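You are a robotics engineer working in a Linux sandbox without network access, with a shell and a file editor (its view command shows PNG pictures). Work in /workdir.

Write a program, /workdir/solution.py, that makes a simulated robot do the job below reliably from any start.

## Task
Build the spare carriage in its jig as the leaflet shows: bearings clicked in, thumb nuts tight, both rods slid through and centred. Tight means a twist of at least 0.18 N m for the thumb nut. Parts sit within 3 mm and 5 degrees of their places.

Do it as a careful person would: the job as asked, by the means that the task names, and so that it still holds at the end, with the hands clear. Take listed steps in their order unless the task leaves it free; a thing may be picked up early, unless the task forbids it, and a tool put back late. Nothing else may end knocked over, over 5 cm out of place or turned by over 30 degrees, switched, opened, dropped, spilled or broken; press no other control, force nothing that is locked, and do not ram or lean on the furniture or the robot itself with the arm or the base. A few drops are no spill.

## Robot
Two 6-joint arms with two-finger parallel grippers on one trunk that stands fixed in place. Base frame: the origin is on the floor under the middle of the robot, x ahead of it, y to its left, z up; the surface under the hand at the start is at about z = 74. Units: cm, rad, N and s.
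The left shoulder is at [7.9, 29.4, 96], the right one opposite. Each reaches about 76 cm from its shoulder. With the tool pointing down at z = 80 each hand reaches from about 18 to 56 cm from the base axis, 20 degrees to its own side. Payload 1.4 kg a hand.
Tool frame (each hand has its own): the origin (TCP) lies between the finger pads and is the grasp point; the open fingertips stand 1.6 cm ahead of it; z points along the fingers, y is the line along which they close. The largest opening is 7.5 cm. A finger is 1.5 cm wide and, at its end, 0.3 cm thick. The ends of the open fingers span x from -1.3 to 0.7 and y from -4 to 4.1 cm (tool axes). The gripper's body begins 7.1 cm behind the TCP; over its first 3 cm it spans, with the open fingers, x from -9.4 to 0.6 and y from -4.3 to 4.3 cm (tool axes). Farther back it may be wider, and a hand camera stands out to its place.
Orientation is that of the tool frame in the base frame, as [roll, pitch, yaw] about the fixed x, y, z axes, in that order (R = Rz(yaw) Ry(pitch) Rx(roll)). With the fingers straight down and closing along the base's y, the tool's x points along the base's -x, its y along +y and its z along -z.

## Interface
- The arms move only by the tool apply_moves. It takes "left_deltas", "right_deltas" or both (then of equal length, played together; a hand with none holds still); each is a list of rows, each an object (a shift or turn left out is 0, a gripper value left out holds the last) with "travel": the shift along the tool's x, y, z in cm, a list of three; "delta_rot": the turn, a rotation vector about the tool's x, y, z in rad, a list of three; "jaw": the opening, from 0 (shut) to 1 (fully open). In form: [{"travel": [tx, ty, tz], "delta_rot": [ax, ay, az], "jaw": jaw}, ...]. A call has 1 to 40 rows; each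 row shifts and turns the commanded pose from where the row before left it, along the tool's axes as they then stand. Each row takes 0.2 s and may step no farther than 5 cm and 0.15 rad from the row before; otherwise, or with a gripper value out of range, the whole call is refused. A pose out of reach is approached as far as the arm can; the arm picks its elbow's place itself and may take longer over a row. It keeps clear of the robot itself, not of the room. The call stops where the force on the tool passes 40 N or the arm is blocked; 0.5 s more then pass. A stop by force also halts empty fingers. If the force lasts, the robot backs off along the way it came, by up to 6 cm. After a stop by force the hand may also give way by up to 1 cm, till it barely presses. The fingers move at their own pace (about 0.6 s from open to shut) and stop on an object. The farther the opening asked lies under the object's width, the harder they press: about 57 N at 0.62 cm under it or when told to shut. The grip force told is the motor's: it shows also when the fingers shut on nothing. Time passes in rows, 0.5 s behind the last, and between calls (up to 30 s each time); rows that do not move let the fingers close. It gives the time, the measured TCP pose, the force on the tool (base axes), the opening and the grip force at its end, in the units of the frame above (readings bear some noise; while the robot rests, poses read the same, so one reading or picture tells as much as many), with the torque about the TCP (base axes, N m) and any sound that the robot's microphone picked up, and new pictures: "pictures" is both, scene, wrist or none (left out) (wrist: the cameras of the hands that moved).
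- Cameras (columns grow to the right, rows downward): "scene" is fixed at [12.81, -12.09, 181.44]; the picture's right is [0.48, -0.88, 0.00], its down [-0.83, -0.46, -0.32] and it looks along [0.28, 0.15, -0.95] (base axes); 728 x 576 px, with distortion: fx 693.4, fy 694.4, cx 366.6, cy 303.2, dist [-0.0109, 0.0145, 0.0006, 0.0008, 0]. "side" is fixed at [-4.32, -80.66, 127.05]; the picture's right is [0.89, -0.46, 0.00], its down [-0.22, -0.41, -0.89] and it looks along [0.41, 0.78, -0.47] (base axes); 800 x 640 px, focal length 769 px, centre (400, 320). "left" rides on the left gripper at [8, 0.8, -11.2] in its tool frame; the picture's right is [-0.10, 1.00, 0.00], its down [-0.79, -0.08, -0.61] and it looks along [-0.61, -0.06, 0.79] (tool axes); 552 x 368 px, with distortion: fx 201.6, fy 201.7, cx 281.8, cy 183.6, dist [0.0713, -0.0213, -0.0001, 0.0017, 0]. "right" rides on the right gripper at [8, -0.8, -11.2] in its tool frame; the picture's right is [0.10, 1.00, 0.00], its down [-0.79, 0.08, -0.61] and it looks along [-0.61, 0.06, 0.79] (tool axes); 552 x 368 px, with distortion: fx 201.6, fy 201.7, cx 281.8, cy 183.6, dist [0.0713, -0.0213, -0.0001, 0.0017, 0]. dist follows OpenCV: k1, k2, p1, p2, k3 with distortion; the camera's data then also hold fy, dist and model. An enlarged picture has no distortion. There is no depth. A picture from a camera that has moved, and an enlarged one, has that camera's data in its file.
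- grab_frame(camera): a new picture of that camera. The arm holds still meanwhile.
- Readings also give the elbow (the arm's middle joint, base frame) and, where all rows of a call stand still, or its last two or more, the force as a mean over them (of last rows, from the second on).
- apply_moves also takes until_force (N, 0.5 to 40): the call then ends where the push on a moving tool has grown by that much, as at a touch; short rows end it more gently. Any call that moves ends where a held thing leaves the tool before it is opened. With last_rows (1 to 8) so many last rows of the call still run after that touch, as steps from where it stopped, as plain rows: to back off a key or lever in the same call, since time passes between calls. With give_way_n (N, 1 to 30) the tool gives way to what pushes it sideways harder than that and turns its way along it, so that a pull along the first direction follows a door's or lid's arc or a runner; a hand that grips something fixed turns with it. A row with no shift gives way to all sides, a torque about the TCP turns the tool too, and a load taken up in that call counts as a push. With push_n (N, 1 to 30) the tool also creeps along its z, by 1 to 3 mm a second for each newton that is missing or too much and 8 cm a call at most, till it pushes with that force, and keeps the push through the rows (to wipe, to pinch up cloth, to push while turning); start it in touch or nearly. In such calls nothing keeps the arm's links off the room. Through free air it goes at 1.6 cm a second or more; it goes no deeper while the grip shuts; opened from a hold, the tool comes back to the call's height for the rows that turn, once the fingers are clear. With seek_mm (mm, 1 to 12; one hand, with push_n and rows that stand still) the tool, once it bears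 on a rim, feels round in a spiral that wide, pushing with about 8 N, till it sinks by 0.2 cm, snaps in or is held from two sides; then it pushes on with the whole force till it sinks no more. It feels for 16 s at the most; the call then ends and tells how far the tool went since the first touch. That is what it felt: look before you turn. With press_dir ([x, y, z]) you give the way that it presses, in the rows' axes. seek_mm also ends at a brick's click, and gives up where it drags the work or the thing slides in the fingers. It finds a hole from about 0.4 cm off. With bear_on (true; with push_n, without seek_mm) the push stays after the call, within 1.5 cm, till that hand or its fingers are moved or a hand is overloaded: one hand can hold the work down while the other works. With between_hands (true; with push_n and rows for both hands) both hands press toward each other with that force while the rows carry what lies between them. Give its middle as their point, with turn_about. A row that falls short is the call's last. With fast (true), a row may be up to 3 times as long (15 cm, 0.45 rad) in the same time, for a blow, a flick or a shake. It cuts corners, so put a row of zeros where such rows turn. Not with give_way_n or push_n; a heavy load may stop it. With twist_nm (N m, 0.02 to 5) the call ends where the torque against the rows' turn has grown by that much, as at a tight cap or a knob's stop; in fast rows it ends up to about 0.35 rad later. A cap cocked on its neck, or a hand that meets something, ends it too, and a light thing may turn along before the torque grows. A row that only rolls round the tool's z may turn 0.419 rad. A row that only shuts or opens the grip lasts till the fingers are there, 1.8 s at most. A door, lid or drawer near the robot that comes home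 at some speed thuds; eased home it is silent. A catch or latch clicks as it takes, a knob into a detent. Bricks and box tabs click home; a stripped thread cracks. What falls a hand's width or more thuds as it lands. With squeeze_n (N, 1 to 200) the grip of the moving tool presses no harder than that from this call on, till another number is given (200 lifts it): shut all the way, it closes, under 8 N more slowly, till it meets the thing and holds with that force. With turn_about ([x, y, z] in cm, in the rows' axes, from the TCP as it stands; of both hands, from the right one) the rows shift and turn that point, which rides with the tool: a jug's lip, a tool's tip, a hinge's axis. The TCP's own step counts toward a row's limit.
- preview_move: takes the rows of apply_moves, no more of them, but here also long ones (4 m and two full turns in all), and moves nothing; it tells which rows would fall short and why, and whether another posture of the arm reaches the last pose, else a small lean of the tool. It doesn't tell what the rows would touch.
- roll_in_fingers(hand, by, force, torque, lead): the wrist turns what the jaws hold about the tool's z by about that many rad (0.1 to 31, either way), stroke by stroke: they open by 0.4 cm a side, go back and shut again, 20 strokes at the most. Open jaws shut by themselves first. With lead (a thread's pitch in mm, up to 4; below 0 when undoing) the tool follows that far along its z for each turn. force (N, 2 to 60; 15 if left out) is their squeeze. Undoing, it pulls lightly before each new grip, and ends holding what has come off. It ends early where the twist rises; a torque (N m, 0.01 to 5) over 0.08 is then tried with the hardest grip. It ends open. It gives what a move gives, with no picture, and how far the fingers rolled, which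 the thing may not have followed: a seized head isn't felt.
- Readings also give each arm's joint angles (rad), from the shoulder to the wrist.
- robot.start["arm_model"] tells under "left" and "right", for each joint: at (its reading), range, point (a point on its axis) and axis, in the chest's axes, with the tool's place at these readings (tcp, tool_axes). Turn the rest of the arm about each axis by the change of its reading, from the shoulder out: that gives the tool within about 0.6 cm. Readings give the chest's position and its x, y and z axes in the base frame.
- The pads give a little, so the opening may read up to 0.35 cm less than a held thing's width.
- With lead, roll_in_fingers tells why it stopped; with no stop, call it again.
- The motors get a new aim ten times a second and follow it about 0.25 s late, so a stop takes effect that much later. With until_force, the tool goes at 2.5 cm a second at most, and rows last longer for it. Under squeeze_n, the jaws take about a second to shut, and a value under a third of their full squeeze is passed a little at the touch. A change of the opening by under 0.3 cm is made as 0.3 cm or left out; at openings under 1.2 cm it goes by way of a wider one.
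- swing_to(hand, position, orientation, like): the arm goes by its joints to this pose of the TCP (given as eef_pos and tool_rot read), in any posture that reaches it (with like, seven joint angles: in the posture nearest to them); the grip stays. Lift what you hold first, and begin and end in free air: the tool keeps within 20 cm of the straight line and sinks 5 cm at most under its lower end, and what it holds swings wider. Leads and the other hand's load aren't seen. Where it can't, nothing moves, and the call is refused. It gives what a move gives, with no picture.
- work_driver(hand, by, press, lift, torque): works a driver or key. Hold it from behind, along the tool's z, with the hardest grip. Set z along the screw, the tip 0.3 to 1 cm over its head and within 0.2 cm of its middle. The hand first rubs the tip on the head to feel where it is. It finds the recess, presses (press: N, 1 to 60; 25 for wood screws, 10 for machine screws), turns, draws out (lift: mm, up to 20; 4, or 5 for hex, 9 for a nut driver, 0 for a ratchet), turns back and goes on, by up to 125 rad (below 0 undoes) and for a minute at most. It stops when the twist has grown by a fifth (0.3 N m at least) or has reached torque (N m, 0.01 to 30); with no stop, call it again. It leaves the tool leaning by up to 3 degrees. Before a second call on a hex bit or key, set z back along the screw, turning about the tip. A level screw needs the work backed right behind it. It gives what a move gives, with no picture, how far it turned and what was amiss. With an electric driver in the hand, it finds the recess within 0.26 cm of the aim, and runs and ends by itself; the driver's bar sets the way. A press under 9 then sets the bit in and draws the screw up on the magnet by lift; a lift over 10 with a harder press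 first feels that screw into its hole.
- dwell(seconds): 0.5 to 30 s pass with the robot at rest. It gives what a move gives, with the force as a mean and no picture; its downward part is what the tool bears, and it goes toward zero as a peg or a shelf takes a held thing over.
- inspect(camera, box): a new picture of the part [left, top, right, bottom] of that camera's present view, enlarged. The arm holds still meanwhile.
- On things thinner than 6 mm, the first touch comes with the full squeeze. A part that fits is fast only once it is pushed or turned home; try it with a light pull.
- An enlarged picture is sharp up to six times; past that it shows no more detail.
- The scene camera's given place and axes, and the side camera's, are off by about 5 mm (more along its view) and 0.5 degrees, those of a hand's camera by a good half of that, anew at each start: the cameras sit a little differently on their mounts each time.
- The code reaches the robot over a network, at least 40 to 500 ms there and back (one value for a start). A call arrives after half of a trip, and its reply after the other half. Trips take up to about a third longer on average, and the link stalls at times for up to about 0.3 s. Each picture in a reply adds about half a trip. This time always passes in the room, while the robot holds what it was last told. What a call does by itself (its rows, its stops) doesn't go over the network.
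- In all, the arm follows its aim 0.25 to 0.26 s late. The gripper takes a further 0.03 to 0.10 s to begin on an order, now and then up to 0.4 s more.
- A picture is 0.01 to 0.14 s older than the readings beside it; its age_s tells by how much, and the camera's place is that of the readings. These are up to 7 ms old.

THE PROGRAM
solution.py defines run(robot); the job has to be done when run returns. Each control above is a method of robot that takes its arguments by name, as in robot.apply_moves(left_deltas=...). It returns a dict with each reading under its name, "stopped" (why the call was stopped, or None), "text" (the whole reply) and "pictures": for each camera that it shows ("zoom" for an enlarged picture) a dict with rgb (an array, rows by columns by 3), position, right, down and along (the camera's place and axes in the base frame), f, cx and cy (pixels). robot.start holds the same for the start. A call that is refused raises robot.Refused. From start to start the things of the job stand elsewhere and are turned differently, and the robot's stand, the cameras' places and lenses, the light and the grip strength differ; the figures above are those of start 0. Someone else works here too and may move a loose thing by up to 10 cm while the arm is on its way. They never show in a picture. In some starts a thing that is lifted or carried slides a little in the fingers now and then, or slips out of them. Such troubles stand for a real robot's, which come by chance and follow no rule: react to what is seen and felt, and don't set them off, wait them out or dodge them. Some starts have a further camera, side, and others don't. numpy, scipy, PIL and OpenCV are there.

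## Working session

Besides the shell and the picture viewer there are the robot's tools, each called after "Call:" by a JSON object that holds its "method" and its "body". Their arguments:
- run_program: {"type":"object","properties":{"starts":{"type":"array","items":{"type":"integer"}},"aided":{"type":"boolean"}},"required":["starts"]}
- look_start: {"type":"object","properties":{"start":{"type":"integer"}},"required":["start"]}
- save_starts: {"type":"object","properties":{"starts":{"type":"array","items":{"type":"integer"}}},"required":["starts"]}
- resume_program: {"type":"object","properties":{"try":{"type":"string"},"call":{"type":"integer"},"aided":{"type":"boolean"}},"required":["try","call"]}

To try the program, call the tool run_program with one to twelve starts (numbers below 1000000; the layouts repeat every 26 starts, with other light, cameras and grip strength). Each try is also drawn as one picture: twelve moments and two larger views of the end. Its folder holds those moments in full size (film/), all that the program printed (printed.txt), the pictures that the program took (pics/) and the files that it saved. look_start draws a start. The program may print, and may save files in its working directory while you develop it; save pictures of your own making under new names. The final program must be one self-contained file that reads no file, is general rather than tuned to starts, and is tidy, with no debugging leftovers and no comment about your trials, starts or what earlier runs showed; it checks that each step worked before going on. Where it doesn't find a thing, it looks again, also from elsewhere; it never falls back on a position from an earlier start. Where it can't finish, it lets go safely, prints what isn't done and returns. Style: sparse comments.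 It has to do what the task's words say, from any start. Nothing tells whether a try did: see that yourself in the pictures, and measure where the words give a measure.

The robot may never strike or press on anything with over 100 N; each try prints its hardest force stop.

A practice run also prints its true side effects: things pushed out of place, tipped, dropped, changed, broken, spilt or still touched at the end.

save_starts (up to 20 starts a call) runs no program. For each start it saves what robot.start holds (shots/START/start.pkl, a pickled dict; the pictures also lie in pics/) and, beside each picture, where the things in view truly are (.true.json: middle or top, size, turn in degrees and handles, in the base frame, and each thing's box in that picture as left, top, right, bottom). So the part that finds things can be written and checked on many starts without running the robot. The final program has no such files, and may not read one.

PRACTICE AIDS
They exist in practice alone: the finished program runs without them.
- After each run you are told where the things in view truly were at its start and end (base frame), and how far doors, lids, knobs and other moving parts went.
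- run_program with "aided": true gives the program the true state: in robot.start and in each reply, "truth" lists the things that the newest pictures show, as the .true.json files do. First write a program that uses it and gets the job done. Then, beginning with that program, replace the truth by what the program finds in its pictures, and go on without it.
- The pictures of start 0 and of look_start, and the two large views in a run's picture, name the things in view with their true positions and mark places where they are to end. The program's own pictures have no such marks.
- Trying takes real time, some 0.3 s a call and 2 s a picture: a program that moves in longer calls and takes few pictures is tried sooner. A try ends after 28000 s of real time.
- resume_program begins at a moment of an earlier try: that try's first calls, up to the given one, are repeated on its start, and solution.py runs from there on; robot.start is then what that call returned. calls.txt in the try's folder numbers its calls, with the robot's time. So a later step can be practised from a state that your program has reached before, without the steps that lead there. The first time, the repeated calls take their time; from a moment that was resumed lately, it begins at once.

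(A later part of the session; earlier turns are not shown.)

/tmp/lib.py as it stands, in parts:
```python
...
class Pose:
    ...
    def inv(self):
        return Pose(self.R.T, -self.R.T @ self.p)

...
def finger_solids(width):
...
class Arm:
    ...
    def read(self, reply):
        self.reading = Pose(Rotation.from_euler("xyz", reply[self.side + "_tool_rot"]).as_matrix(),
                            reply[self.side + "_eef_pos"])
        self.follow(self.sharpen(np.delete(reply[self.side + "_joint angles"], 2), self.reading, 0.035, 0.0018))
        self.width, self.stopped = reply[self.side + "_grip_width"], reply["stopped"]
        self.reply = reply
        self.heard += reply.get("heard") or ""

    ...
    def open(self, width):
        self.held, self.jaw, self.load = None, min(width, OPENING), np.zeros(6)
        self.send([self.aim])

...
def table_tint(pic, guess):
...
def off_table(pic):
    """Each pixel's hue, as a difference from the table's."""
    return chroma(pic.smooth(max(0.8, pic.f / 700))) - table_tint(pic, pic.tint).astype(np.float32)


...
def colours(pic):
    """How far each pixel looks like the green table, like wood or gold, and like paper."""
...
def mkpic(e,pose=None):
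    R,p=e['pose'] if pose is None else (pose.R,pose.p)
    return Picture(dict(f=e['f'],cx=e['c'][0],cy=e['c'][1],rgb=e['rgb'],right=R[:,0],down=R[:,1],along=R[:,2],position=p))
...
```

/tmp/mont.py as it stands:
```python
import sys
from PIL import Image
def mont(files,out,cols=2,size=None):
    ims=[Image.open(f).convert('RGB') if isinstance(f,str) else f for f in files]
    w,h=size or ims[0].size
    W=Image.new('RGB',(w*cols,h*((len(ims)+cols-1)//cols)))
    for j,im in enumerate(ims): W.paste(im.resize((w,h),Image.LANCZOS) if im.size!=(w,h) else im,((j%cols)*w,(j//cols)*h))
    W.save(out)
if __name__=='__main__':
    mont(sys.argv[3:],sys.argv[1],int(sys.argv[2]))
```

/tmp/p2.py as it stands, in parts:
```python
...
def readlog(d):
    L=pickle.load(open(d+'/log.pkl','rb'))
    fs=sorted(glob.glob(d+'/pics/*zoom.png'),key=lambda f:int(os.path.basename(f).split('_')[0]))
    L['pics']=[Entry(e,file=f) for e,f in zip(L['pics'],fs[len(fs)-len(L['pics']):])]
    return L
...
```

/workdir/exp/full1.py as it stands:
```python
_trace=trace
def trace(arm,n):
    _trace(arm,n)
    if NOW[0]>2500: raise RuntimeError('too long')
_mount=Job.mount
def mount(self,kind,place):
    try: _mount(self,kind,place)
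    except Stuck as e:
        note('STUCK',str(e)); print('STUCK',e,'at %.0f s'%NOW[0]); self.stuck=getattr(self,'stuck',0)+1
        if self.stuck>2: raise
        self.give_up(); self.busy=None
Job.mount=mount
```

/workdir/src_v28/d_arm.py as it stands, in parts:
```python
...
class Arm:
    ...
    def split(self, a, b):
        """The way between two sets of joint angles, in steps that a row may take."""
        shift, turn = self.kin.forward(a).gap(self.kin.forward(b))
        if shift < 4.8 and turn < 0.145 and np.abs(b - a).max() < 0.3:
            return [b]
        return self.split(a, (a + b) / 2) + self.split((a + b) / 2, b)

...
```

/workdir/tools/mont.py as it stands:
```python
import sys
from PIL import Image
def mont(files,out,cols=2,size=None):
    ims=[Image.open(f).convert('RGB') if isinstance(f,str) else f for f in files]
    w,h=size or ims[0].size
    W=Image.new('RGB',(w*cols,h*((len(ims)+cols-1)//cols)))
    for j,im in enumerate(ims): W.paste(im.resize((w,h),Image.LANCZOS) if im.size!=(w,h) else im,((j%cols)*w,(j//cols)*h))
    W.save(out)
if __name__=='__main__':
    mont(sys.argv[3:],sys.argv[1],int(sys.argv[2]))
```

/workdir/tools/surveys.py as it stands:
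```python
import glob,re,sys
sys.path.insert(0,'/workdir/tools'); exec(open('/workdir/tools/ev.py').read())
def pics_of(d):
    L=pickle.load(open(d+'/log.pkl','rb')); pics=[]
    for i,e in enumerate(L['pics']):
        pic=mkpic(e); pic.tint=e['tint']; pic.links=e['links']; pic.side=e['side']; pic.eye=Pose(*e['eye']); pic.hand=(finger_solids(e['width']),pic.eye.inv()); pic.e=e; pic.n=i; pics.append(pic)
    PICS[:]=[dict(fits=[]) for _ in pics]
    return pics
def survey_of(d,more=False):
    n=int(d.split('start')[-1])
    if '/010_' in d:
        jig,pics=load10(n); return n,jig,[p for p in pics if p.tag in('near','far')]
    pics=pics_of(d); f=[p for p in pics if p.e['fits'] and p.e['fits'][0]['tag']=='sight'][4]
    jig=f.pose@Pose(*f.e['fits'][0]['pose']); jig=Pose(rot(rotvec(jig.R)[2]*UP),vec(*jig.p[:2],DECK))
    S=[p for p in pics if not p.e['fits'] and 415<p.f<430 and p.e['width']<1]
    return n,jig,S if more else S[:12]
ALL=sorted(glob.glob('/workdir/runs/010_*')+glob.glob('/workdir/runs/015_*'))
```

View /tmp/o.png

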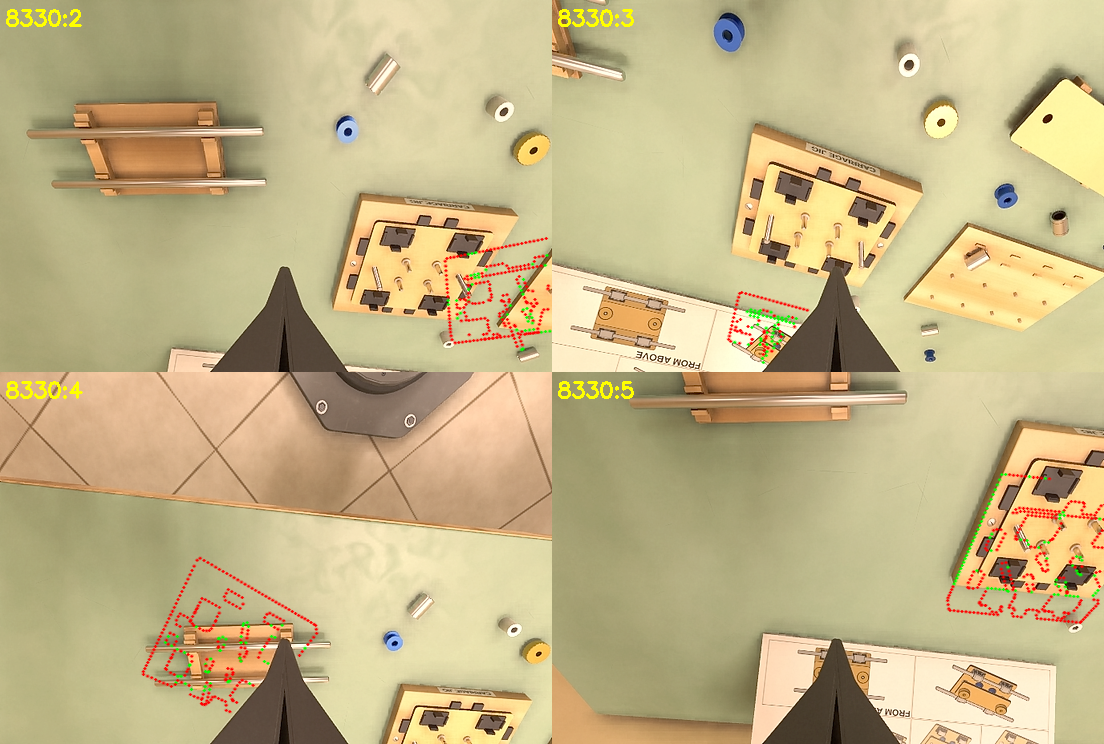

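```bash
cd /workdir && ./mk.sh exp/full1.py >/dev/null; cat tools/pics.py | head -40; sed -n 1,200p src/b_vision.py | head -120; grep -n "tint" src/*.py | head -20
```

```text
import pickle,glob,os,numpy as np
from PIL import Image
class Entry(dict):
    def __missing__(s,k):
        if k=='rgb': return np.array(Image.open(s['file']).convert('RGB'))
        raise KeyError(k)
def readlog(d):
    L=pickle.load(open(d+'/log.pkl','rb'))
    fs=sorted(glob.glob(d+'/pics/*zoom.png'),key=lambda f:int(os.path.basename(f).split('_')[0]))
    L['pics']=[Entry(e,file=f) for e,f in zip(L['pics'],fs[len(fs)-len(L['pics']):])]
    return L


# ---------------------------------------------------------------- pictures and model fitting

ANY, DARK, GOLD, WOOD, STEEL, BLUE, WHITE, BRASS, SKIP = range(9)
TINT = {DARK: (40, 38, 40), GOLD: (200, 160, 80), WOOD: (200, 150, 95), BLUE: (25, 55, 130),
        WHITE: (200, 195, 180), BRASS: (170, 120, 30), ANY: (130, 150, 115)}


def contrast_table():
    """For two materials, the colour change expected across their border (zero: any change)."""
    table = np.zeros((9, 9, 3), np.float32)
    for a in TINT:
        for b in TINT:
            if a != b and (DARK in (a, b) or not {a, b} & {BRASS, WHITE}):
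                table[a, b] = unit(vec(*TINT[b]) - vec(*TINT[a]))
    table[DARK, STEEL] = unit(np.ones(3))
    return table


CONTRAST = contrast_table()


class Picture:
    """An undistorted picture; pose is the camera's (x right, y down, z along the view)."""

    def __init__(self, data):
        self.f, self.c = float(data["f"]), vec(data["cx"], data["cy"])
        rgb = data["rgb"]
        self.h, self.w = rgb.shape[:2]
        if "dist" in data:
            K = np.array([[self.f, 0, self.c[0]], [0, data["fy"], self.c[1]], [0, 0, 1]])
            rgb = cv2.undistort(rgb, K, np.asarray(data["dist"], float), None,
                                np.array([[self.f, 0, self.c[0]], [0, self.f, self.c[1]], [0, 0, 1]]))
        self.rgb = rgb.astype(np.float32)
        u, _, v = np.linalg.svd(np.array([data["right"], data["down"], data["along"]], float).T)
        self.pose = Pose(u @ v, data["position"])
        self.blurred = {}

    def smooth(self, sigma):
        if sigma not in self.blurred:
            self.blurred[sigma] = cv2.GaussianBlur(self.rgb, (0, 0), sigma)
        return self.blurred[sigma]

    def pixel(self, local):
        return self.f * local[..., :2] / np.maximum(local[..., 2:], 0.5) + self.c

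    def project(self, points):
        return self.pixel(self.pose.inv()(points))

    def rays(self, uv):
        n = (np.asarray(uv, float) - self.c) / self.f
        return np.concatenate([n, np.ones_like(n[..., :1])], -1)

    def on_level(self, uv, z):
        d = self.rays(uv) @ self.pose.R.T
        return self.pose.p + d * ((z - self.pose.p[2]) / np.minimum(d[..., 2:], -1e-3))

    def inside(self, uv, margin=0):
        return np.all((uv >= margin) & (uv <= vec(self.w, self.h) - 1 - margin), -1)


def sample(image, uv):
    uv = np.asarray(uv, np.float32)
    flat = uv.reshape(len(uv), -1, 2)
    out = cv2.remap(image, flat[..., 0], flat[..., 1], cv2.INTER_LINEAR, borderMode=cv2.BORDER_REPLICATE)
    return out.reshape(uv.shape[:-1] + image.shape[2:])


class Solid:
    """A convex solid between two rings of corners."""

    def __init__(self, low, high, side, cap=None, creased=False):
        n = len(low)
        self.corners = np.vstack([low, high]).astype(float)
        self.creased = creased
        c, i = self.corners, np.arange(n)
        j = (i + 1) % n
        cap_normal = lambda r: np.cross(r - r.mean(0), np.roll(r, -1, 0) - r.mean(0)).sum(0)
        normals = np.vstack([np.cross(c[j + n] - c[i], c[i + n] - c[j]), cap_normal(c[:n]), cap_normal(c[n:])])
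        normals /= np.linalg.norm(normals, axis=1)[:, None]
        middles = np.vstack([(c[i] + c[j] + c[i + n] + c[j + n]) / 4, c[:n].mean(0), c[n:].mean(0)])
        normals *= np.sign(np.sum(normals * (middles - c.mean(0)), 1))[:, None]
        self.normals, self.offsets = normals, np.sum(normals * middles, 1)
        self.material = np.array([side] * n + [side if cap is None else cap] * 2)
        self.edges = np.vstack([np.c_[i, j, i, i * 0 + n], np.c_[i + n, j + n, i, i * 0 + n + 1],
                                np.c_[j, j + n, i, j]])

    def placed(self, pose):
        other = copy.copy(self)
        other.corners, other.normals = pose(self.corners), self.normals @ pose.R.T
        other.offsets = self.offsets + other.normals @ pose.p
        return other

    def hit(self, eye, rays):
        slope = rays @ self.normals.T
        t = (self.offsets - self.normals @ eye) / np.where(np.abs(slope) < 1e-9, 1e-9, slope)
        enter = np.where(slope < 0, t, -np.inf)
        face = enter.argmax(1)
        near = enter[np.arange(len(rays)), face]
        far = np.where(slope >= 0, t, np.inf).min(1)
        return np.where((near < far) & (near > 0), near, np.inf), self.material[face]


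def prism(outline, z0, z1, side, cap=None, **kw):
    outline = np.asarray(outline, float)
    return Solid(np.c_[outline, np.full(len(outline), z0)], np.c_[outline, np.full(len(outline), z1)], side, cap, **kw)


def oblong(x, y, hx, hy, radius=0.0):
    signs = ((1, 1), (-1, 1), (-1, -1), (1, -1))
    steps = np.linspace(0, math.pi / 2, 4) if radius else [0]
    return np.array([(x + sx * (hx - radius) + radius * math.cos(a + k * math.pi / 2),
                      y + sy * (hy - radius) + radius * math.sin(a + k * math.pi / 2))
                     for k, (sx, sy) in enumerate(signs) for a in steps])


def ring(radius, z, n=32, x=0.0, y=0.0):
    a = np.arange(n) * 2 * math.pi / n
    r = radius * 2 / (1 + math.cos(math.pi / n))
src/d_arm.py:43:        self.looks, self.tint = 1, table_tint(first, vec(-0.16, -0.2))
src/d_arm.py:264:        pic.pose, pic.links, pic.tint = self.camera(), self.links(), self.tint
src/e_find.py:45:def table_tint(pic, guess):
src/e_find.py:56:    return chroma(pic.smooth(max(0.8, pic.f / 700))) - table_tint(pic, pic.tint).astype(np.float32)
src/e_find.py:253:        tint = np.median(self.hue[warm], 0) if warm.sum() > 400 else vec(0.34, -0.23)
src/e_find.py:255:        distance[wood] = np.minimum(distance, np.linalg.norm(self.hue - tint, axis=2) - 0.04)[wood]
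src/e_find.py:256:        distance[wood & (glare(pic) > 0.5) & (self.hue[..., 1] > tint[1] - 0.15)] = 0
```

```bash
cd /workdir && cat src/d_arm.py; cat exp/dbg0.py
```

```text
# ---------------------------------------------------------------- one arm

GAINS = vec(80, 80, 80, 10, 10, 10)                       # N m per rad
DRAG = vec(0.005, 0.028, 0.018, 0.023, 0.017, 0.014)      # how far friction holds a joint back
SLACK = vec(3.0, 2.2, 0.4, 0.9, 3.3, 2.1) / 1000          # play between a motor and its link
GRAIN = vec(0.6, 0.8, 1.0, 1.2, 1.5, 3.0) / 1000          # smaller steps are not made
JITTER = 0.08                                             # cm by which each command comes out differently
# What the motors' readings miss (joint offsets, sag under weight, the stand's place): mean and spread.
USUAL = np.r_[np.zeros(6), -0.008, -0.003, -0.016, 0, np.zeros(3)]
UNKNOWN = np.r_[0.03, 0.025, 0.025, 0.04, 0.04, 0.05, 0.005, 0.005, 0.006, 0.006, 2.0, 2.0, 0.7]
JOINTS = np.arange(6)
SPARE = 0.55                                              # cm of reach; a straighter elbow misreads forces


class Setback(Exception):
    """A step went wrong and has to be tried anew."""


class Stuck(Exception):
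    """The job can't be carried on."""


def twist(a, b):
    """The shift and turn that take pose a to pose b."""
    return np.r_[b.p - a.p, rotvec(b.R @ a.R.T)]


class Arm:
    """Commands joint angles through the tool's rows, ahead of the joints by their friction."""

    def __init__(self, robot, side):
        self.robot, self.side, self.sign = robot, side, 1 if side == "left" else -1
        points = robot.start["arm_model"][side]["point"]
        self.kin = Kinematics(side, vec(*points[0][:2], points[1][2]) + np.round(robot.start["chest position"], 1))
        self.q, self.play = np.delete(robot.start[side + "_joint angles"], 2), np.zeros(6)
        self.heard = ""
        self.read(robot.start)
        self.lens = robot.start["pictures"][side]
        first = Picture(self.lens)
        self.mount = self.eye = self.reading.inv() @ first.pose
        self.looks, self.tint = 1, table_tint(first, vec(-0.16, -0.2))
        self.errors, self.spread, self.trim = USUAL, np.diag(UNKNOWN ** 2), Pose()
        self.drag = np.array([DRAG, 0 * DRAG, -DRAG])
        self.jaw, self.held, self.hold, self.gripped = OPENING, None, Pose(), 0.0
        self.resume()

    def read(self, reply):
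        self.reading = Pose(Rotation.from_euler("xyz", reply[self.side + "_tool_rot"]).as_matrix(),
                            reply[self.side + "_eef_pos"])
        self.follow(self.sharpen(np.delete(reply[self.side + "_joint angles"], 2), self.reading, 0.035, 0.0018))
        self.width, self.stopped = reply[self.side + "_grip_width"], reply["stopped"]
        self.reply = reply
        self.heard += reply.get("heard") or ""

    def sharpen(self, q, pose, shift, turn):
        J, W = self.kin.jacobian(q), stiffness(shift, turn)
        return q + np.linalg.solve(J.T @ W @ J + np.eye(6) / 0.002 ** 2, J.T @ W @ twist(self.kin.forward(q), pose))

    def follow(self, q):
        self.q, self.play = q, np.clip(self.play + q - self.q, -SLACK, SLACK)

    def links(self):
        return self.q - self.play

    def resume(self):
        """Commands the arm to where it stands; the errors of the calls since then add up."""
        self.aim, here = self.q.copy(), self.kin.forward(self.q)
        with contextlib.suppress(self.robot.Refused):
            self.read(self.robot.swing_to(hand=self.side, position=here.p.tolist(),
                                          orientation=Rotation.from_matrix(here.R).as_euler("xyz").tolist()))
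        self.way, self.load, self.calls = np.zeros(6, int), np.zeros(6), 0

    def bend(self, q, errors):
        pose, points, axes = self.kin.chain(q)
        masses = np.array([points[2], points[3], pose([-4.4, 0, -12])])
        levers = [(masses[min(j - 1, 2):] - points[j]).sum(0) for j in range(1, 5)]
        weight = [a[0] * r[1] - a[1] * r[0] for a, r in zip(axes[1:5], levers)]
        return errors[:6] + np.r_[0, errors[6:10] * weight / vec(60, 40, 12, 5), 0]

    def model(self, q, errors):
        return self.kin.forward(q + self.bend(q, errors)).moved(errors[10:])

    def pose(self, q=None):
        return self.trim @ self.model(self.links() if q is None else q, self.errors)

    def solve(self, pose):
        """Link angles at which the tool has this pose, and the room left to the arm's limits."""
        bent, reach = self.kin.inverse((self.trim.inv() @ pose).moved(-self.errors[10:]))
        if reach < 0:
            return bent, reach
        q = bent - self.bend(bent, self.errors)
        straight = (UPPER + FORE) * (1 - math.cos(max(0.0, q[2] - ELBOW_SET) / 2))
        return q, min(reach, straight, 10 * float(np.min(np.minimum(q - LIMITS[:, 0], LIMITS[:, 1] - q))) - 0.3)

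    def reachable(self, pose, margin=SPARE):
        """The pose, drawn toward the shoulder as far as the arm needs."""
        for _ in range(40):
            q, spare = self.solve(pose)
            if spare > margin or q[2] > 0.7:
                break
            pose = pose.moved(min(0.5, margin - spare + 0.05) * unit((self.kin.base - pose.p) * (1, 1, 0)))
        return pose

    def rehold(self, pose):
        """Notes how the held thing lies in the fingers; a round one keeps its spin."""
        round_one = Pose(rot(swing(self.hold.R[:, 2], pose.R[:, 2])) @ self.hold.R, pose.p)
        self.hold = pose if self.held.kind is COVER else round_one

    def holds(self):
        return self.width > self.gripped - 0.45

    def split(self, a, b):
        """The way between two sets of joint angles, in steps that a row may take."""
        shift, turn = self.kin.forward(a).gap(self.kin.forward(b))
        if shift < 4.8 and turn < 0.145 and np.abs(b - a).max() < 0.3:
            return [b]
        return self.split(a, (a + b) / 2) + self.split((a + b) / 2, b)

    def send(self, aims, **options):
        """Runs through these commanded joint angles, a row for each."""
        aims = np.clip(aims, LIMITS[:, 0] + vec(0, 0, ELBOW_SET, 0, 0, 0) + 0.005, LIMITS[:, 1] - 0.005)
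        steps = [q for a, b in zip([self.aim, *aims], aims) for q in self.split(a, b)]
        for first in range(0, len(steps), 40):
            poses = [self.kin.forward(q) for q in [self.aim] + steps[first:first + 40]]
            rows = [{"travel": d.p.tolist(), "delta_rot": rotvec(d.R).tolist(), "jaw": self.jaw / OPENING}
                    for d in (a.inv() @ b for a, b in zip(poses, poses[1:]))]
            self.read(self.robot.apply_moves(**{self.side + "_deltas": rows}, **options))
            self.aim, stopped, self.calls = steps[first + len(rows) - 1], self.stopped, self.calls + 1
            trace(self, len(rows))  #DBG
            if stopped:
                self.resume()
            if self.held and not self.holds():
                raise Setback("the " + self.held.kind.name + " slipped out")
            if stopped:
                raise Setback(stopped)

    def glide(self, goals, force=None, free=True, rest=1, push=False, **options):
        """Moves the links through these angles, ending with this force (N) on what the tool touches."""
        free = free and force is None and not self.load.any()
        if free and len(goals) > 3 and self.calls > 18:
            self.resume()
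        at, fresh = self.links(), np.zeros(6, bool)
        aim = self.q + (self.drag[0] + self.drag[2]) / 2
        before, load = self.load, np.zeros(6)
        if force is not None:
            load = self.kin.jacobian(goals[-1])[:3].T @ force / 100 / GAINS
        aims, start = [], self.q
        for i, goal in enumerate(goals):
            moves = np.abs(goal - at) > GRAIN
            self.way = np.where(moves, np.sign(goal - at), self.way).astype(int)
            at, fresh = np.where(moves, goal, at), fresh | moves
            aim = np.where(moves, goal + self.way * SLACK + self.drag[1 - self.way, JOINTS], aim)
            if push:
                load = self.kin.jacobian(goal)[:3].T @ force / 100 / GAINS
            aims.append(aim + before + (load - before) * min(1, (i + 1) / (2 if push else len(goals))))
            self.follow(np.where(moves & (np.abs(goal - goals[-1]) > 0.03), goal + self.way * SLACK, self.q))
        self.load = load
        self.send(aims + aims[-1:] * rest, **options)
        if free and fresh.any():
            self.feel(np.flatnonzero(fresh), np.abs(self.q - start) < GRAIN / 2)

    def feel(self, moved, stuck):
        """Learns, from how far the moved joints stayed behind, how much they have to be led."""
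        way, usual = self.way[moved], DRAG[moved]
        surprise = (self.aim - self.q + 0.002 * self.way * stuck)[moved] - self.drag[1 - way, moved]
        if np.abs(surprise).max() > 0.06:
            note('SURPRISE', moved, np.round(surprise, 3).tolist(), self.q)  #DBG
            return self.resume()
        jitter, change = JITTER * np.linalg.pinv(self.kin.jacobian(self.aim))[moved, :3], np.diag((0.3 * usual) ** 2)
        drag = self.drag[1 - way, moved] + change @ np.linalg.solve(1.55 * change + jitter @ jitter.T, surprise)
        bound = np.minimum(usual + 0.002, 0.025)
        self.drag[1 - way, moved] = way * usual + np.clip(drag - way * usual, -bound, bound)

    def press(self, force, rows=4):
        """Presses with this force on what the tool touches, from the posture in which it stands."""
        load = self.kin.jacobian(self.links())[:3].T @ force / 100 / GAINS
        before, aim = self.aim, self.q + load + DRAG * np.clip(load / DRAG, -1, 1)
        self.load = aim - self.q
        self.send([before + (aim - before) * min(1, (i + 1) / rows) for i in range(rows + 1)])

    def easiest(self, force):
        """A push that presses down with this force, leaning as far as it takes to spare the wrist."""
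        J = self.kin.jacobian(self.links())[:3, 3:].T
        lean = np.r_[np.linalg.lstsq(J[:, :2], J[:, 2], rcond=None)[0], 0]
        pushes = [force * (unit(lean) * min(norm(lean), math.tan(skew * RAD)) - UP) for skew in range(12, 36)]
        return next((push for push in pushes if np.abs(J @ push).max() < 85), pushes[-1])

    def sweep(self, a, b, step=3.5):
        """Joint angles from a to b, easing off toward the end."""
        shift, angle = self.kin.forward(a).gap(self.kin.forward(b))
        n = math.ceil(1.4 * max(shift / step, angle / 0.11, np.abs(b - a).max() / 0.15)) + 1
        return [a + (b - a) * s * s * (3 - 2 * s) for s in np.arange(1, n + 1) / n]

    def line(self, a, b, step=1.0):
        """Joint angles along the straight way between two poses."""
        shift, angle = a.gap(b)
        n = max(1, math.ceil(1.3 * max(shift / step, angle / (0.06 * step))))
        return [self.solve(a.toward(b, math.sin(s * math.pi / 2)))[0] for s in np.arange(1, n + 1) / n]

    def arc(self, start, angle, centre):
        """Joint angles that turn the tool from a pose about the upright through a point."""
        pace = np.r_[0.3, 0.7, np.ones(max(0, math.ceil(abs(angle) / 0.13) - 2)), 0.7, 0.3]
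        return [self.solve(start.turned(angle * s * UP, centre))[0] for s in np.cumsum(pace) / pace.sum()]

    def move(self, pose, step=1.0, **options):
        self.glide(self.line(self.pose(), self.reachable(pose, 0.15), step), **options)

    def miss(self, pose, point):
        """What a point of the tool still lacks of its place at this pose."""
        return pose(point) - self.pose()(point)

    def settle(self, pose, point, near=0.035, tries=4):
        """Brings a point of the tool to its place, moving as few joints as will do."""
        for _ in range(tries):
            here, J = self.pose(), self.kin.jacobian(self.links())
            J[:3] += np.cross(J[3:].T, here.R @ point).T
            weight = 1 / vec(0.02, 0.02, 0.04, 0.006, 0.006, 0.006)
            error = np.r_[self.miss(pose, point), rotvec(pose.R @ here.R.T)] * weight
            if norm(error[:3]) < near / 0.02 and norm(error[3:]) < 3:
                return
            J, choices = J * weight[:, None], []
            for used in itertools.product((False, True), repeat=6):
                step = np.linalg.lstsq(J * used, error, rcond=1e-6)[0]
                step *= (np.abs(step) > GRAIN) & (np.abs(step).max() < 0.12)
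                noise = GRAIN * np.where(step * self.way < 0, 2.0, 0.6) * (step != 0)
                choices.append((norm(error - J @ step) ** 2 + norm(J * noise) ** 2, step))
            step = min(choices, key=lambda c: c[0])[1]
            if not step.any():
                return
            self.glide([self.links() + step])

    def open(self, width):
        self.held, self.jaw, self.load = None, min(width, OPENING), np.zeros(6)
        self.send([self.aim])

    def shut(self, force):
        self.jaw = 0.0
        self.send([self.aim] * 2, squeeze_n=force)

    def camera(self):
        return self.pose() @ self.eye

    def box(self, points, zoom):
        """The part of the camera's view that holds these points."""
        lens, local = self.lens, self.camera().inv()(points)
        n = local[:, :2] / np.maximum(local[:, 2:], 1)
        r = np.minimum(np.sum(n * n, 1, keepdims=True), 2.5)
        uv = lens["f"] * n * (1 + lens["dist"][0] * r + lens["dist"][1] * r * r) + [lens["cx"], lens["cy"]]
        size = vec(*lens["rgb"].shape[1::-1])
        lo, hi = np.clip(uv.min(0), 0, size), np.clip(uv.max(0), 0, size)
        half = size / 2 * np.clip(((hi - lo) / size).max(), 1 / zoom, 1)
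        middle = np.clip((lo + hi) / 2, half, size - half)
        return np.r_[middle - half, middle + half]

    def look(self, box):
        reply = self.robot.inspect(camera=self.side, box=np.round(box).astype(int).tolist())
        pic = Picture(reply["pictures"]["zoom"])
        self.heard += reply.get("heard") or ""
        self.looks += 1
        self.mount = self.mount.toward(self.reading.inv() @ pic.pose, 1 / max(self.looks, 12))
        self.follow(self.sharpen(self.q, pic.pose @ self.mount.inv(), 0.008, 0.0004))
        pic.pose, pic.links, pic.tint = self.camera(), self.links(), self.tint
        pic.hand = finger_solids(self.width), self.eye.inv()
        keep(self, pic)  #DBG
        return pic

    def look_at(self, points, zoom=6.0):
        return self.look(self.box(points, zoom))

    def find_fingers(self):
        """Measures where the camera sits on the gripper."""
        solids, nominal = finger_solids(self.width), self.mount.inv()
        pic = self.look_at(self.pose()(np.vstack([s.corners for s in solids[:4]])))
        fit = Fit([pic], solids, slide(pic, solids, nominal, (), 25), stiffness(0.3, 0.003), prior=nominal)
        if fit.support > 0.7:
            self.eye = fit.pose.inv()
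        return fit.support > 0.7

    def expect(self, place):
        """A fixed thing's pose before the camera, its change with the arm's errors, and its spread."""
        seen = lambda errors: (self.model(self.links(), errors) @ self.eye).inv() @ place
        pose = seen(self.errors)
        H = np.array([twist(pose, seen(self.errors + d)) for d in 1e-4 * np.eye(len(UNKNOWN))]).T / 1e-4
        return pose, H, H @ self.spread @ H.T

    def learn(self, place, fit):
        """Corrects the arm's model by a fitted view of a thing whose place is known."""
        noise = np.linalg.inv(fit.information) + np.linalg.inv(stiffness(0.12, 0.003))
        before = self.errors
        for _ in range(2):
            pose, H, spread = self.expect(place)
            gain = self.spread @ H.T @ np.linalg.inv(spread + noise)
            self.errors = before + gain @ (twist(pose, fit.pose) + H @ (self.errors - before))
        self.spread = self.spread - gain @ H @ self.spread

    def anchor(self, place, seen):
        """Trims the model, for moves close by, so that a thing seen at this pose is at its place."""
        self.trim = place @ (self.camera() @ seen).inv() @ self.trim
import pickle,time,os
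np.set_printoptions(precision=2,suppress=True,linewidth=220)
LOG=[];PICS=[];NOW=[0.0,0]
def note(*a):
    LOG.append('%6.0f c%d '%tuple(NOW)+' '.join('%.2f'%x if isinstance(x,float) else str(x) for x in a))
TR=[]
def trace(arm,n):
    r=arm.reply; NOW[0]=r["time"]
    TR.append(dict(t=r['time'],side=arm.side,n=n,q=arm.q.copy(),aim=arm.aim.copy(),way=arm.way.copy(),load=arm.load.copy(),drag=arm.drag.copy(),w=arm.width,g=r[arm.side+'_grasp_force'],F=r[arm.side+'_ft_force'],M=r[arm.side+'_moment'],p=arm.pose().p))
    extra=[l for l in r['text'].split('\n') if not l.startswith(('left_','right_','time','chest','stops so far')) and 'joints allow' not in l]
    if extra: note('   text',arm.side,' | '.join(extra)[:260])
def keep(arm,pic):
    pic.n=len(PICS)
    PICS.append(dict(t=NOW[0],side=arm.side,call=NOW[1],f=pic.f,c=pic.c,pose=(pic.pose.R,pic.pose.p),links=pic.links,tint=pic.tint,width=arm.width,eye=(arm.eye.R,arm.eye.p),hold=(arm.hold.R,arm.hold.p),held=arm.held and arm.held.kind.name,fits=[]))
def snap(tag,fit,pics):
    for pic in pics:
        PICS[pic.n]['fits'].append(dict(tag=tag,pose=(fit.pose.R,fit.pose.p),support=fit.support,count=fit.count,
            uv=[(o.pic.pixel(fit.pose(o.points)).astype(np.float32),fit.good[i:i+len(o.points)]) for o,i in zip(fit.outlines,np.cumsum([0]+[len(o.points) for o in fit.outlines])) if o.pic is pic] if fit.count else []))
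def dump():
    note('CPU',time.process_time())
    open('log.txt','w').write('\n'.join(LOG)+'\n'); pickle.dump(dict(pics=PICS,trace=TR),open('log.pkl','wb'))
class Counted:
    def __init__(s,r): s.r=r; s.start=r.start; s.Refused=r.Refused
    def __getattr__(s,n):
        def f(*a,**k):
            NOW[1]+=1; return getattr(s.r,n)(*a,**k)
        return f
def plain(x,job):
    if isinstance(x,Pose): return ('Pose',x.R,x.p)
    if isinstance(x,Thing): return ('Thing',job.things.index(x))
    if isinstance(x,Arm): return ('Arm',x.side)
    if isinstance(x,Solid): return ('Solid',x.__dict__)
    return x
def unplain(x,job):
    if isinstance(x,tuple) and x and isinstance(x[0],str):
        if x[0]=='Pose': return Pose(x[1],x[2])
        if x[0]=='Thing': return job.things[x[1]]
        if x[0]=='Arm': return getattr(job,x[1])
        if x[0]=='Solid': s=Solid.__new__(Solid); s.__dict__.update(x[1]); return s
    return x
STATES={}
def checkpoint(job,tag,**k):
    note('CHECKPOINT',tag,'call',NOW[1])
    STATES[NOW[1]]=copy.deepcopy(dict(tag=tag,t=NOW[0],extra={a:plain(b,job) for a,b in k.items()},things=[(t.kind.name,t.pose.R,t.pose.p,t.merit,t.mounted) for t in job.things],
        job={a:plain(b,job) for a,b in job.__dict__.items() if a not in('things','arms','left','right','bad_grips')},
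        arms=[{a:plain(b,job) for a,b in arm.__dict__.items() if a not in('robot','kin','reply')}|{'base':arm.kin.base} for arm in job.arms]))
    STATES[NOW[1]]['arms']=[a|{'lens':{k:(v if k!='rgb' else np.zeros((368,552,0))) for k,v in a['lens'].items()}} for a in STATES[NOW[1]]['arms']]
    pickle.dump(STATES,open('states.pkl','wb')); open('log.txt','w').write('\n'.join(LOG)+'\n')
def restore(robot,S):
    job=Job.__new__(Job); K={k.name:k for k in globals().values() if isinstance(k,Kind)}; job.things=[]
    for n,R,p,m,mo in S['things']:
        t=Thing(K[n],Pose(R,p),m); t.mounted=mo; job.things.append(t)
    job.arms=job.right,job.left=Arm.__new__(Arm),Arm.__new__(Arm)
    for arm,d in zip(job.arms,S['arms']):
        arm.calls=0; arm.__dict__.update({a:unplain(b,job) for a,b in d.items()}); arm.robot=robot; arm.kin=Kinematics(arm.side,d['base'])
    job.failures=[]; job.bad_grips=[]; job.__dict__.update({a:unplain(b,job) for a,b in S['job'].items()})
    return job,{a:unplain(b,job) for a,b in S['extra'].items()}
RESUME=None
def run(robot):
    import traceback
    robot=Counted(robot)
    try:
        if RESUME:
            job,extra=restore(robot,RESUME[1]); NOW[:]=RESUME[1]['t'],RESUME[0]
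        else: job,extra=Job(robot),{}
        main(job,extra)
    except Exception:
        note(traceback.format_exc()); print(traceback.format_exc().strip().split('\n')[-1],'at %.0f s'%NOW[0])
    finally: dump()
def main(job,extra):
    if not job.jig: job.survey()
    if RESUME:
        job.busy and job.busy.resume()
    for kind,pose in STEPS:
        place=job.jig@pose
        if not any(t.mounted and t.kind is kind and norm(t.pose.p-place.p)<1 for t in job.things):
            if 'thing' in extra:
                th=extra.pop('thing')
                if {BEARING: job.click, NUT: job.screw_down, ROD: job.centre}.get(kind, job.check)(th,place): th.pose,th.mounted=place,True; continue
            checkpoint(job,kind.name); job.mount(kind,place)
    checkpoint(job,'end'); job.busy and job.park(job.busy); print('done at %.0f s'%NOW[0])
```

```bash
cd /workdir && cat tools/evall.py; grep -n "def loadrun" -A32 /tmp/lib.py; ls runs | awk -F_ '{print $1}' | uniq -c | tr '\n' ' '; nproc; df -h . | tail -1
```

```text
exec(open('/tmp/lib.py').read()); exec(open('tools/surveys.py').read())
from multiprocessing import Pool
def one(d):
    n,jig,pics=survey_of(d); job=Job.__new__(Job); job.jig=jig; job.failures=[]; job.things=[Thing(PLATFORM, Pose(p=TABLE * UP)),Thing(HOLDER,jig),Thing(CARRIAGE,jig)]
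    LOG.clear(); ok=job.find_fixtures(pics); s='%d'%n
    if not ok: return s+' nofix',[]
    job.list_parts(pics); P=job.loose(*SMALL); tr=[t for t in truth(n) if t['name'] in NAME]; C=align([p.pose.p for p in P],tr); used=set(); low=9
    for t,c in zip(tr,C):
        j=int(np.argmin([norm(p.pose.p[:2]-c) for p in P])); dd=norm(P[j].pose.p[:2]-c)
        if dd>2.2: s+='\n     MISSED %s %s'%(t['name'],t['centre'])
        else:
            used.add(j); low=min(low,P[j].merit)
            if P[j].kind.name!=NAME[t['name']]: s+='\n     WRONG %s as %s %s %s'%(t['name'],P[j].kind.name,t['centre'],np.round(P[j].info,2))
    for j,p in enumerate(P):
        if j not in used: s+='\n     EXTRA %s %s %s'%(p.kind.name,p.pose.p,np.round(p.info,2))
    stat=[]
    allp=pics+([p for p in pics_of(d) if any(f['tag']=='seen' for f in p.e['fits'])][:8] if '/015' in d else [])
    for pic in allp:
        for p in PartFinder(pic,job.things,job.table,.8).parts():
            j=int(np.argmin(np.linalg.norm(C-p.pose.p[:2],axis=1))); D=norm(p.pose.p-pic.pose.p)
            stat.append((n,getattr(pic,'n',-1),NAME[tr[j]['name']] if norm(C[j]-p.pose.p[:2])<2.5 else 'none',p.kind.name,D,p.merit,p.pose.p))
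    return s+' low %.2f'%low,stat
cv2.setNumThreads(1); S=[]
with Pool(2) as p:
    for s,st in p.map(one,[d for d in ALL if '/015' in d or len(sys.argv)>1]): print(s); S+=st
for lo,hi in((0,25),(25,40),(40,200)):
    T=[s for s in S if lo<=s[4]<hi]; print(lo,hi,'n',len(T),'wrong',[(s[0],s[1],s[2],s[3],round(s[5],2)) for s in T if s[2] not in('none',s[3])],'\n  false',[(s[0],s[1],s[3],round(float(s[5]),2)) for s in T if s[2]=='none'],'\n  merit pct',np.percentile([s[5] for s in T if s[2]==s[3]],[1,5,25,50]))
2820:def loadrun(name,call=None,only=None):
2821-    import glob
2822-    d=glob.glob('/workdir/runs/'+name+'*')[0]
2823-    import sys; sys.path.insert(0,'/workdir/tools'); from pics import readlog
2824-    L=readlog(d); pics=[]
2825-    for i,e in enumerate(L['pics']):
2826-        if only is not None and i not in only: pics.append(None); continue
2827-        pic=mkpic(e); pic.tint=e['tint']; pic.links=e['links']; pic.side=e['side']; pic.eye=Pose(*e['eye']); pic.hand=(finger_solids(e['width']),pic.eye.inv()); pic.e=e; pic.n=i; pics.append(pic)
2828-    PICS[:]=[dict(fits=[]) for _ in pics]
2829-    S=pickle.load(open(d+'/states.pkl','rb'))
2830-    job,extra=restore(None,S[call or min(S)])
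2831-    return job,pics,L
      1 003       1 005       2 006       2 007       1 008       1 009      12 010       2 011       1 012       1 013      12 015       1 016       2 017       1 018       1 019       1 020      12 021      12 022      12 023       1 024       1 025      12 026      12 027       6 028 2
/dev/vda        252G   12G   70G  15% /
```

```bash
cd /workdir && grep -n "def mkpic" -A12 /tmp/lib.py; cat > /tmp/j1.py <<'E'
exec(open('/tmp/lib.py').read())
import glob,sys; sys.path.insert(0,'/workdir/tools'); from pics import readlog
from mont import mont
from PIL import Image
def getpics(d,idx):
    L=readlog(d); out=[]
    for i in idx:
        e=L['pics'][i]; pic=mkpic(e); pic.tint=e['tint']; pic.eye=Pose(*e['eye']); pic.hand=(finger_solids(e['width']),pic.eye.inv()); pic.e=e; pic.n=i; out.append(pic)
    return out
if __name__=='__main__':
    ps=getpics('/workdir/runs/028_start8330',[2,3,4,5]); ims=[]
    for p in ps:
        print(p.tint, table_tint(p,p.tint))
        ims.append(Image.fromarray((colours(p)[...,[1,0,2]]*255).astype(np.uint8)))
    mont(ims,'/tmp/o.png',2,None)
    p=ps[1]; h=off_table(p)
    for uv in ((270,240),(330,200),(230,150),(100,150),(450,270),(510,120)): print(uv,p.rgb[uv[1],uv[0]],h[uv[1],uv[0]])
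E
python3 /tmp/j1.py
```

```text
2808:def mkpic(e,pose=None):
2809-    R,p=e['pose'] if pose is None else (pose.R,pose.p)
2810-    return Picture(dict(f=e['f'],cx=e['c'][0],cy=e['c'][1],rgb=e['rgb'],right=R[:,0],down=R[:,1],along=R[:,2],position=p))
2811-def load10(n):
2812-    L=pickle.load(open(f'/workdir/runs/010_start{n}/log.pkl','rb')); jig=Pose(*L[-1]['jig']); out=[]
2813-    for side in('left','right'):
2814-        a=Arm.__new__(Arm); a.kin=Kinematics(side,vec(6,30 if side=='left' else -30,96)); a.side=side
2815-        a.errors=[e for e in L if e['tag']=='cal' and e['side']==side][-1]['errors']
2816-        for e in L:
2817-            if e.get('side')==side and 'rgb' in e:
2818-                pic=mkpic(e,a.model(e['q'],a.errors)@Pose(*e['eye'])); pic.tint=vec(-.16,-.2); pic.tag=e['tag']; pic.side=side; pic.hand=(finger_solids(e['width']),Pose(*e['eye']).inv()); out.append(pic)
2819-    return jig,out
2820-def loadrun(name,call=None,only=None):
[-0.16 -0.2 ] [-0.16 -0.2 ]
[-0.16 -0.2 ] [-0.16 -0.2 ]
[-0.16 -0.2 ] [-0.16 -0.2 ]
[-0.16 -0.2 ] [-0.16 -0.2 ]
(270, 240) [255. 225. 122.] [ 0.28 -0.38]
(330, 200) [52. 12.  0.] [ 0.66 -0.46]
(230, 150) [255. 221. 137.] [ 0.3  -0.26]
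(100, 150) [208. 202. 147.] [ 0.19 -0.11]
(450, 270) [255. 238. 150.] [ 0.23 -0.24]
(510, 120) [255. 246. 148.] [ 0.19 -0.29]
```

View /tmp/o.png

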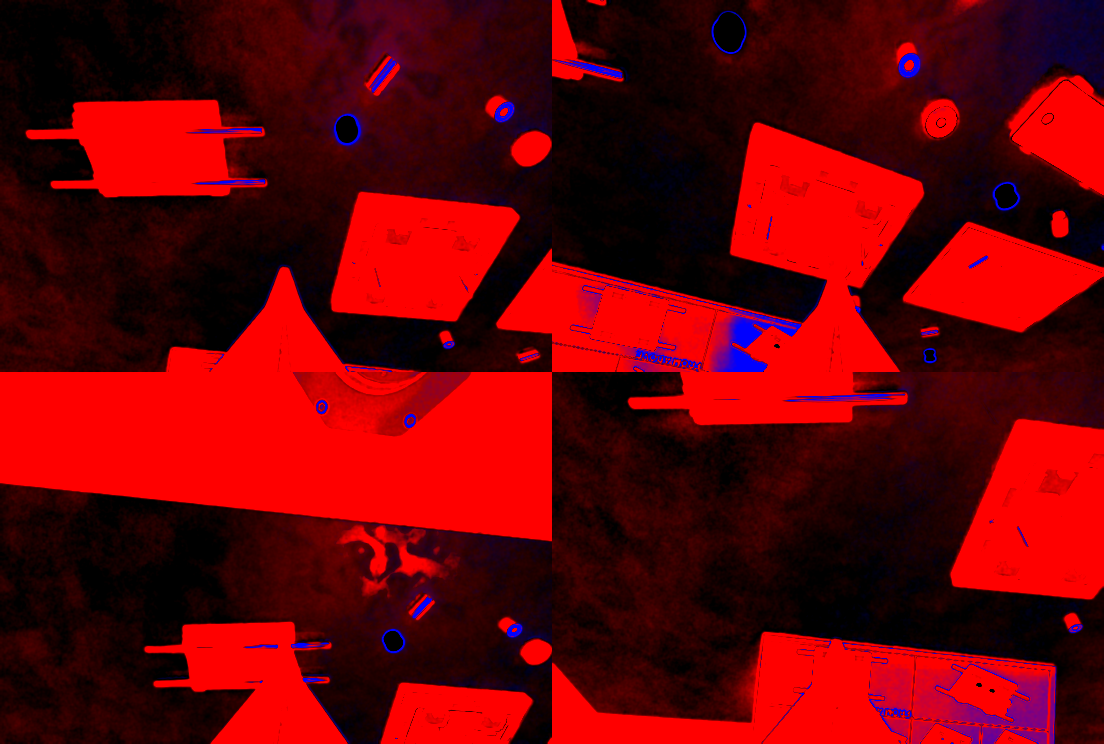

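```bash
cd /workdir && ls shots | wc -l; ls shots | tr '\n' ' '; cat > /tmp/j2.py <<'E'
exec(open('/tmp/j1.py').read().split("if __name__")[0])
seen=set()
for d in sorted(glob.glob('/workdir/runs/02[1-8]*')):
    n=d.split('start')[1]
    if n in seen: continue
    seen.add(n)
    try: L=readlog(d)
    except Exception as e: continue
    T={}
    for e in L['pics']: T.setdefault(e['side'],e['tint'])
    print(n,{k:np.round(v,2).tolist() for k,v in T.items()},end=' | ')
E
python3 /tmp/j2.py
```

```text
58
0 1 10 107 1092 1093 1094 1095 1096 1098 1099 11 1100 1105 1107 1109 1116 12 13 134 14 15 16 161 17 18 188 19 2 20 21 215 22 23 24 242 25 26 269 296 3 323 350 377 4 404 431 458 485 5 512 53 539 6 7 8 80 9 3120 {'right': [-0.12999999523162842, -0.2800000011920929], 'left': [-0.10000000149011612, -0.2800000011920929]} | 3121 {'right': [-0.07000000029802322, -0.30000001192092896], 'left': [-0.16, -0.2]} | 3122 {'right': [-0.09000000357627869, -0.30000001192092896], 'left': [-0.10000000149011612, -0.25999999046325684]} | 3123 {'right': [-0.14000000059604645, -0.23000000417232513], 'left': [-0.12999999523162842, -0.20000000298023224]} | 3125 {'right': [-0.17000000178813934, -0.20000000298023224], 'left': [-0.07999999821186066, -0.2199999988079071]} | 3126 {'right': [-0.14000000059604645, -0.23000000417232513], 'left': [-0.12999999523162842, -0.2199999988079071]} | 3129 {'right': [-0.10999999940395355, -0.27000001072883606], 'left': [-0.14000000059604645, -0.2199999988079071]} | 3130 {'right': [-0.14000000059604645, -0.27000001072883606], 'left': [-0.15000000596046448, -0.23000000417232513]} | 3132 {'right': [-0.10999999940395355, -0.25], 'left': [-0.09000000357627869, -0.25]} | 3136 {'right': [-0.12999999523162842, -0.25], 'left': [-0.15000000596046448, -0.20999999344348907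]} | 3138 {'right': [-0.12999999523162842, -0.30000001192092896], 'left': [-0.11999999731779099, -0.2800000011920929]} | 3144 {'right': [-0.12999999523162842, -0.2800000011920929], 'left': [-0.05999999865889549, -0.27000001072883606]} | 4162 {'right': [-0.14000000059604645, -0.23999999463558197], 'left': [-0.15000000596046448, -0.23000000417232513]} | 4163 {'right': [-0.17000000178813934, -0.23999999463558197], 'left': [-0.15000000596046448, -0.2199999988079071]} | 4165 {'right': [-0.10999999940395355, -0.30000001192092896], 'left': [-0.1599999964237213, -0.23000000417232513]} | 4169 {'right': [-0.15000000596046448, -0.20000000298023224], 'left': [-0.14000000059604645, -0.23000000417232513]} | 4170 {'right': [-0.1599999964237213, -0.27000001072883606], 'left': [-0.11999999731779099, -0.23999999463558197]} | 4171 {'right': [-0.17000000178813934, -0.3100000023841858], 'left': [-0.17000000178813934, -0.23999999463558197]} | 4176 {'right': [-0.20000000298023224, -0.25999999046325684], 'left': [-0.11999999731779099, -0.28999999165534973]} | 4178 {'right': [-0.11999999731779099, -0.27000001072883606], 'left': [-0.15000000596046448, -0.2199999988079071]} | 4182 {'right': [-0.12999999523162842, -0.2800000011920929], 'left': [-0.12999999523162842, -0.23999999463558197]} | 5200 {'right': [-0.11999999731779099, -0.23000000417232513], 'left': [-0.15000000596046448, -0.1899999976158142]} | 5201 {'right': [-0.1599999964237213, -0.23000000417232513], 'left': [-0.16, -0.2]} | 5203 {'right': [-0.14000000059604645, -0.30000001192092896], 'left': [-0.10000000149011612, -0.3400000035762787]} | 5205 {'right': [-0.15000000596046448, -0.25999999046325684], 'left': [-0.11999999731779099, -0.27000001072883606]} | 5206 {'right': [-0.10999999940395355, -0.2800000011920929], 'left': [-0.14000000059604645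, -0.25999999046325684]} | 5209 {'right': [-0.10000000149011612, -0.2800000011920929], 'left': [-0.10000000149011612, -0.25999999046325684]} | 5210 {'right': [-0.1899999976158142, -0.2199999988079071], 'left': [-0.18000000715255737, -0.20000000298023224]} | 5211 {'right': [-0.10000000149011612, -0.3100000023841858], 'left': [-0.14000000059604645, -0.2800000011920929]} | 5214 {'right': [-0.10000000149011612, -0.2800000011920929], 'left': [-0.1599999964237213, -0.25]} | 5219 {'right': [-0.09000000357627869, -0.30000001192092896], 'left': [-0.12999999523162842, -0.25]} | 5222 {'right': [-0.14000000059604645, -0.23000000417232513], 'left': [-0.1599999964237213, -0.20999999344348907]} | 5225 {'right': [-0.10999999940395355, -0.2800000011920929], 'left': [-0.09000000357627869, -0.25999999046325684]} | 6242 {'right': [-0.12999999523162842, -0.25999999046325684], 'left': [-0.12999999523162842, -0.25]} | 6244 {'right': [-0.20999999344348907, -0.2199999988079071], 'left': [-0.12999999523162842, -0.23000000417232513]} | 6247 {'right': [-0.1599999964237213, -0.25999999046325684], 'left': [-0.1899999976158142, -0.2199999988079071]} | 6248 {'right': [-0.1599999964237213, -0.2800000011920929], 'left': [-0.17000000178813934, -0.23000000417232513]} | 6252 {'right': [-0.1899999976158142, -0.25], 'left': [-0.14000000059604645, -0.25]} | 6253 {'right': [-0.1599999964237213, -0.25999999046325684], 'left': [-0.11999999731779099, -0.25999999046325684]} | 6255 {'right': [-0.10999999940395355, -0.23999999463558197], 'left': [-0.10999999940395355, -0.20000000298023224]} | 6257 {'right': [-0.09000000357627869, -0.30000001192092896], 'left': [-0.10000000149011612, -0.25999999046325684]} | 6260 {'right': [-0.1599999964237213, -0.23999999463558197], 'left': [-0.12999999523162842, -0.23999999463558197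]} | 6261 {'right': [-0.15000000596046448, -0.2800000011920929], 'left': [-0.15000000596046448, -0.23999999463558197]} | 6263 {'right': [-0.10999999940395355, -0.30000001192092896], 'left': [-0.10000000149011612, -0.25]} | 6264 {'right': [-0.11999999731779099, -0.2800000011920929], 'left': [-0.10999999940395355, -0.23999999463558197]} | 7280 {'right': [-0.18000000715255737, -0.25999999046325684], 'left': [-0.15000000596046448, -0.25999999046325684]} | 7281 {'right': [-0.17000000178813934, -0.23999999463558197], 'left': [-0.2199999988079071, -0.18000000715255737]} | 7283 {'right': [-0.1599999964237213, -0.28999999165534973], 'left': [-0.12999999523162842, -0.25999999046325684]} | 7285 {'right': [-0.10999999940395355, -0.25], 'left': [-0.11999999731779099, -0.23000000417232513]} | 7289 {'right': [-0.1599999964237213, -0.27000001072883606], 'left': [-0.11999999731779099, -0.27000001072883606]} | 7290 {'right': [-0.1599999964237213, -0.27000001072883606], 'left': [-0.1599999964237213, -0.25]} | 7291 {'right': [-0.18000000715255737, -0.23000000417232513], 'left': [-0.11999999731779099, -0.23999999463558197]} | 7294 {'right': [-0.15000000596046448, -0.20000000298023224], 'left': [-0.20000000298023224, -0.17000000178813934]} | 7296 {'right': [-0.11999999731779099, -0.25], 'left': [-0.1599999964237213, -0.20999999344348907]} | 7301 {'right': [-0.15000000596046448, -0.2800000011920929], 'left': [-0.11999999731779099, -0.2800000011920929]} | 8329 {'right': [-0.11999999731779099, -0.2800000011920929], 'left': [-0.16, -0.2]} | 8330 {'right': [-0.16, -0.2], 'left': [-0.18000000715255737, -0.20000000298023224]} | 8331 {'right': [-0.18000000715255737, -0.20000000298023224], 'left': [-0.17000000178813934, -0.20999999344348907]} | 
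```

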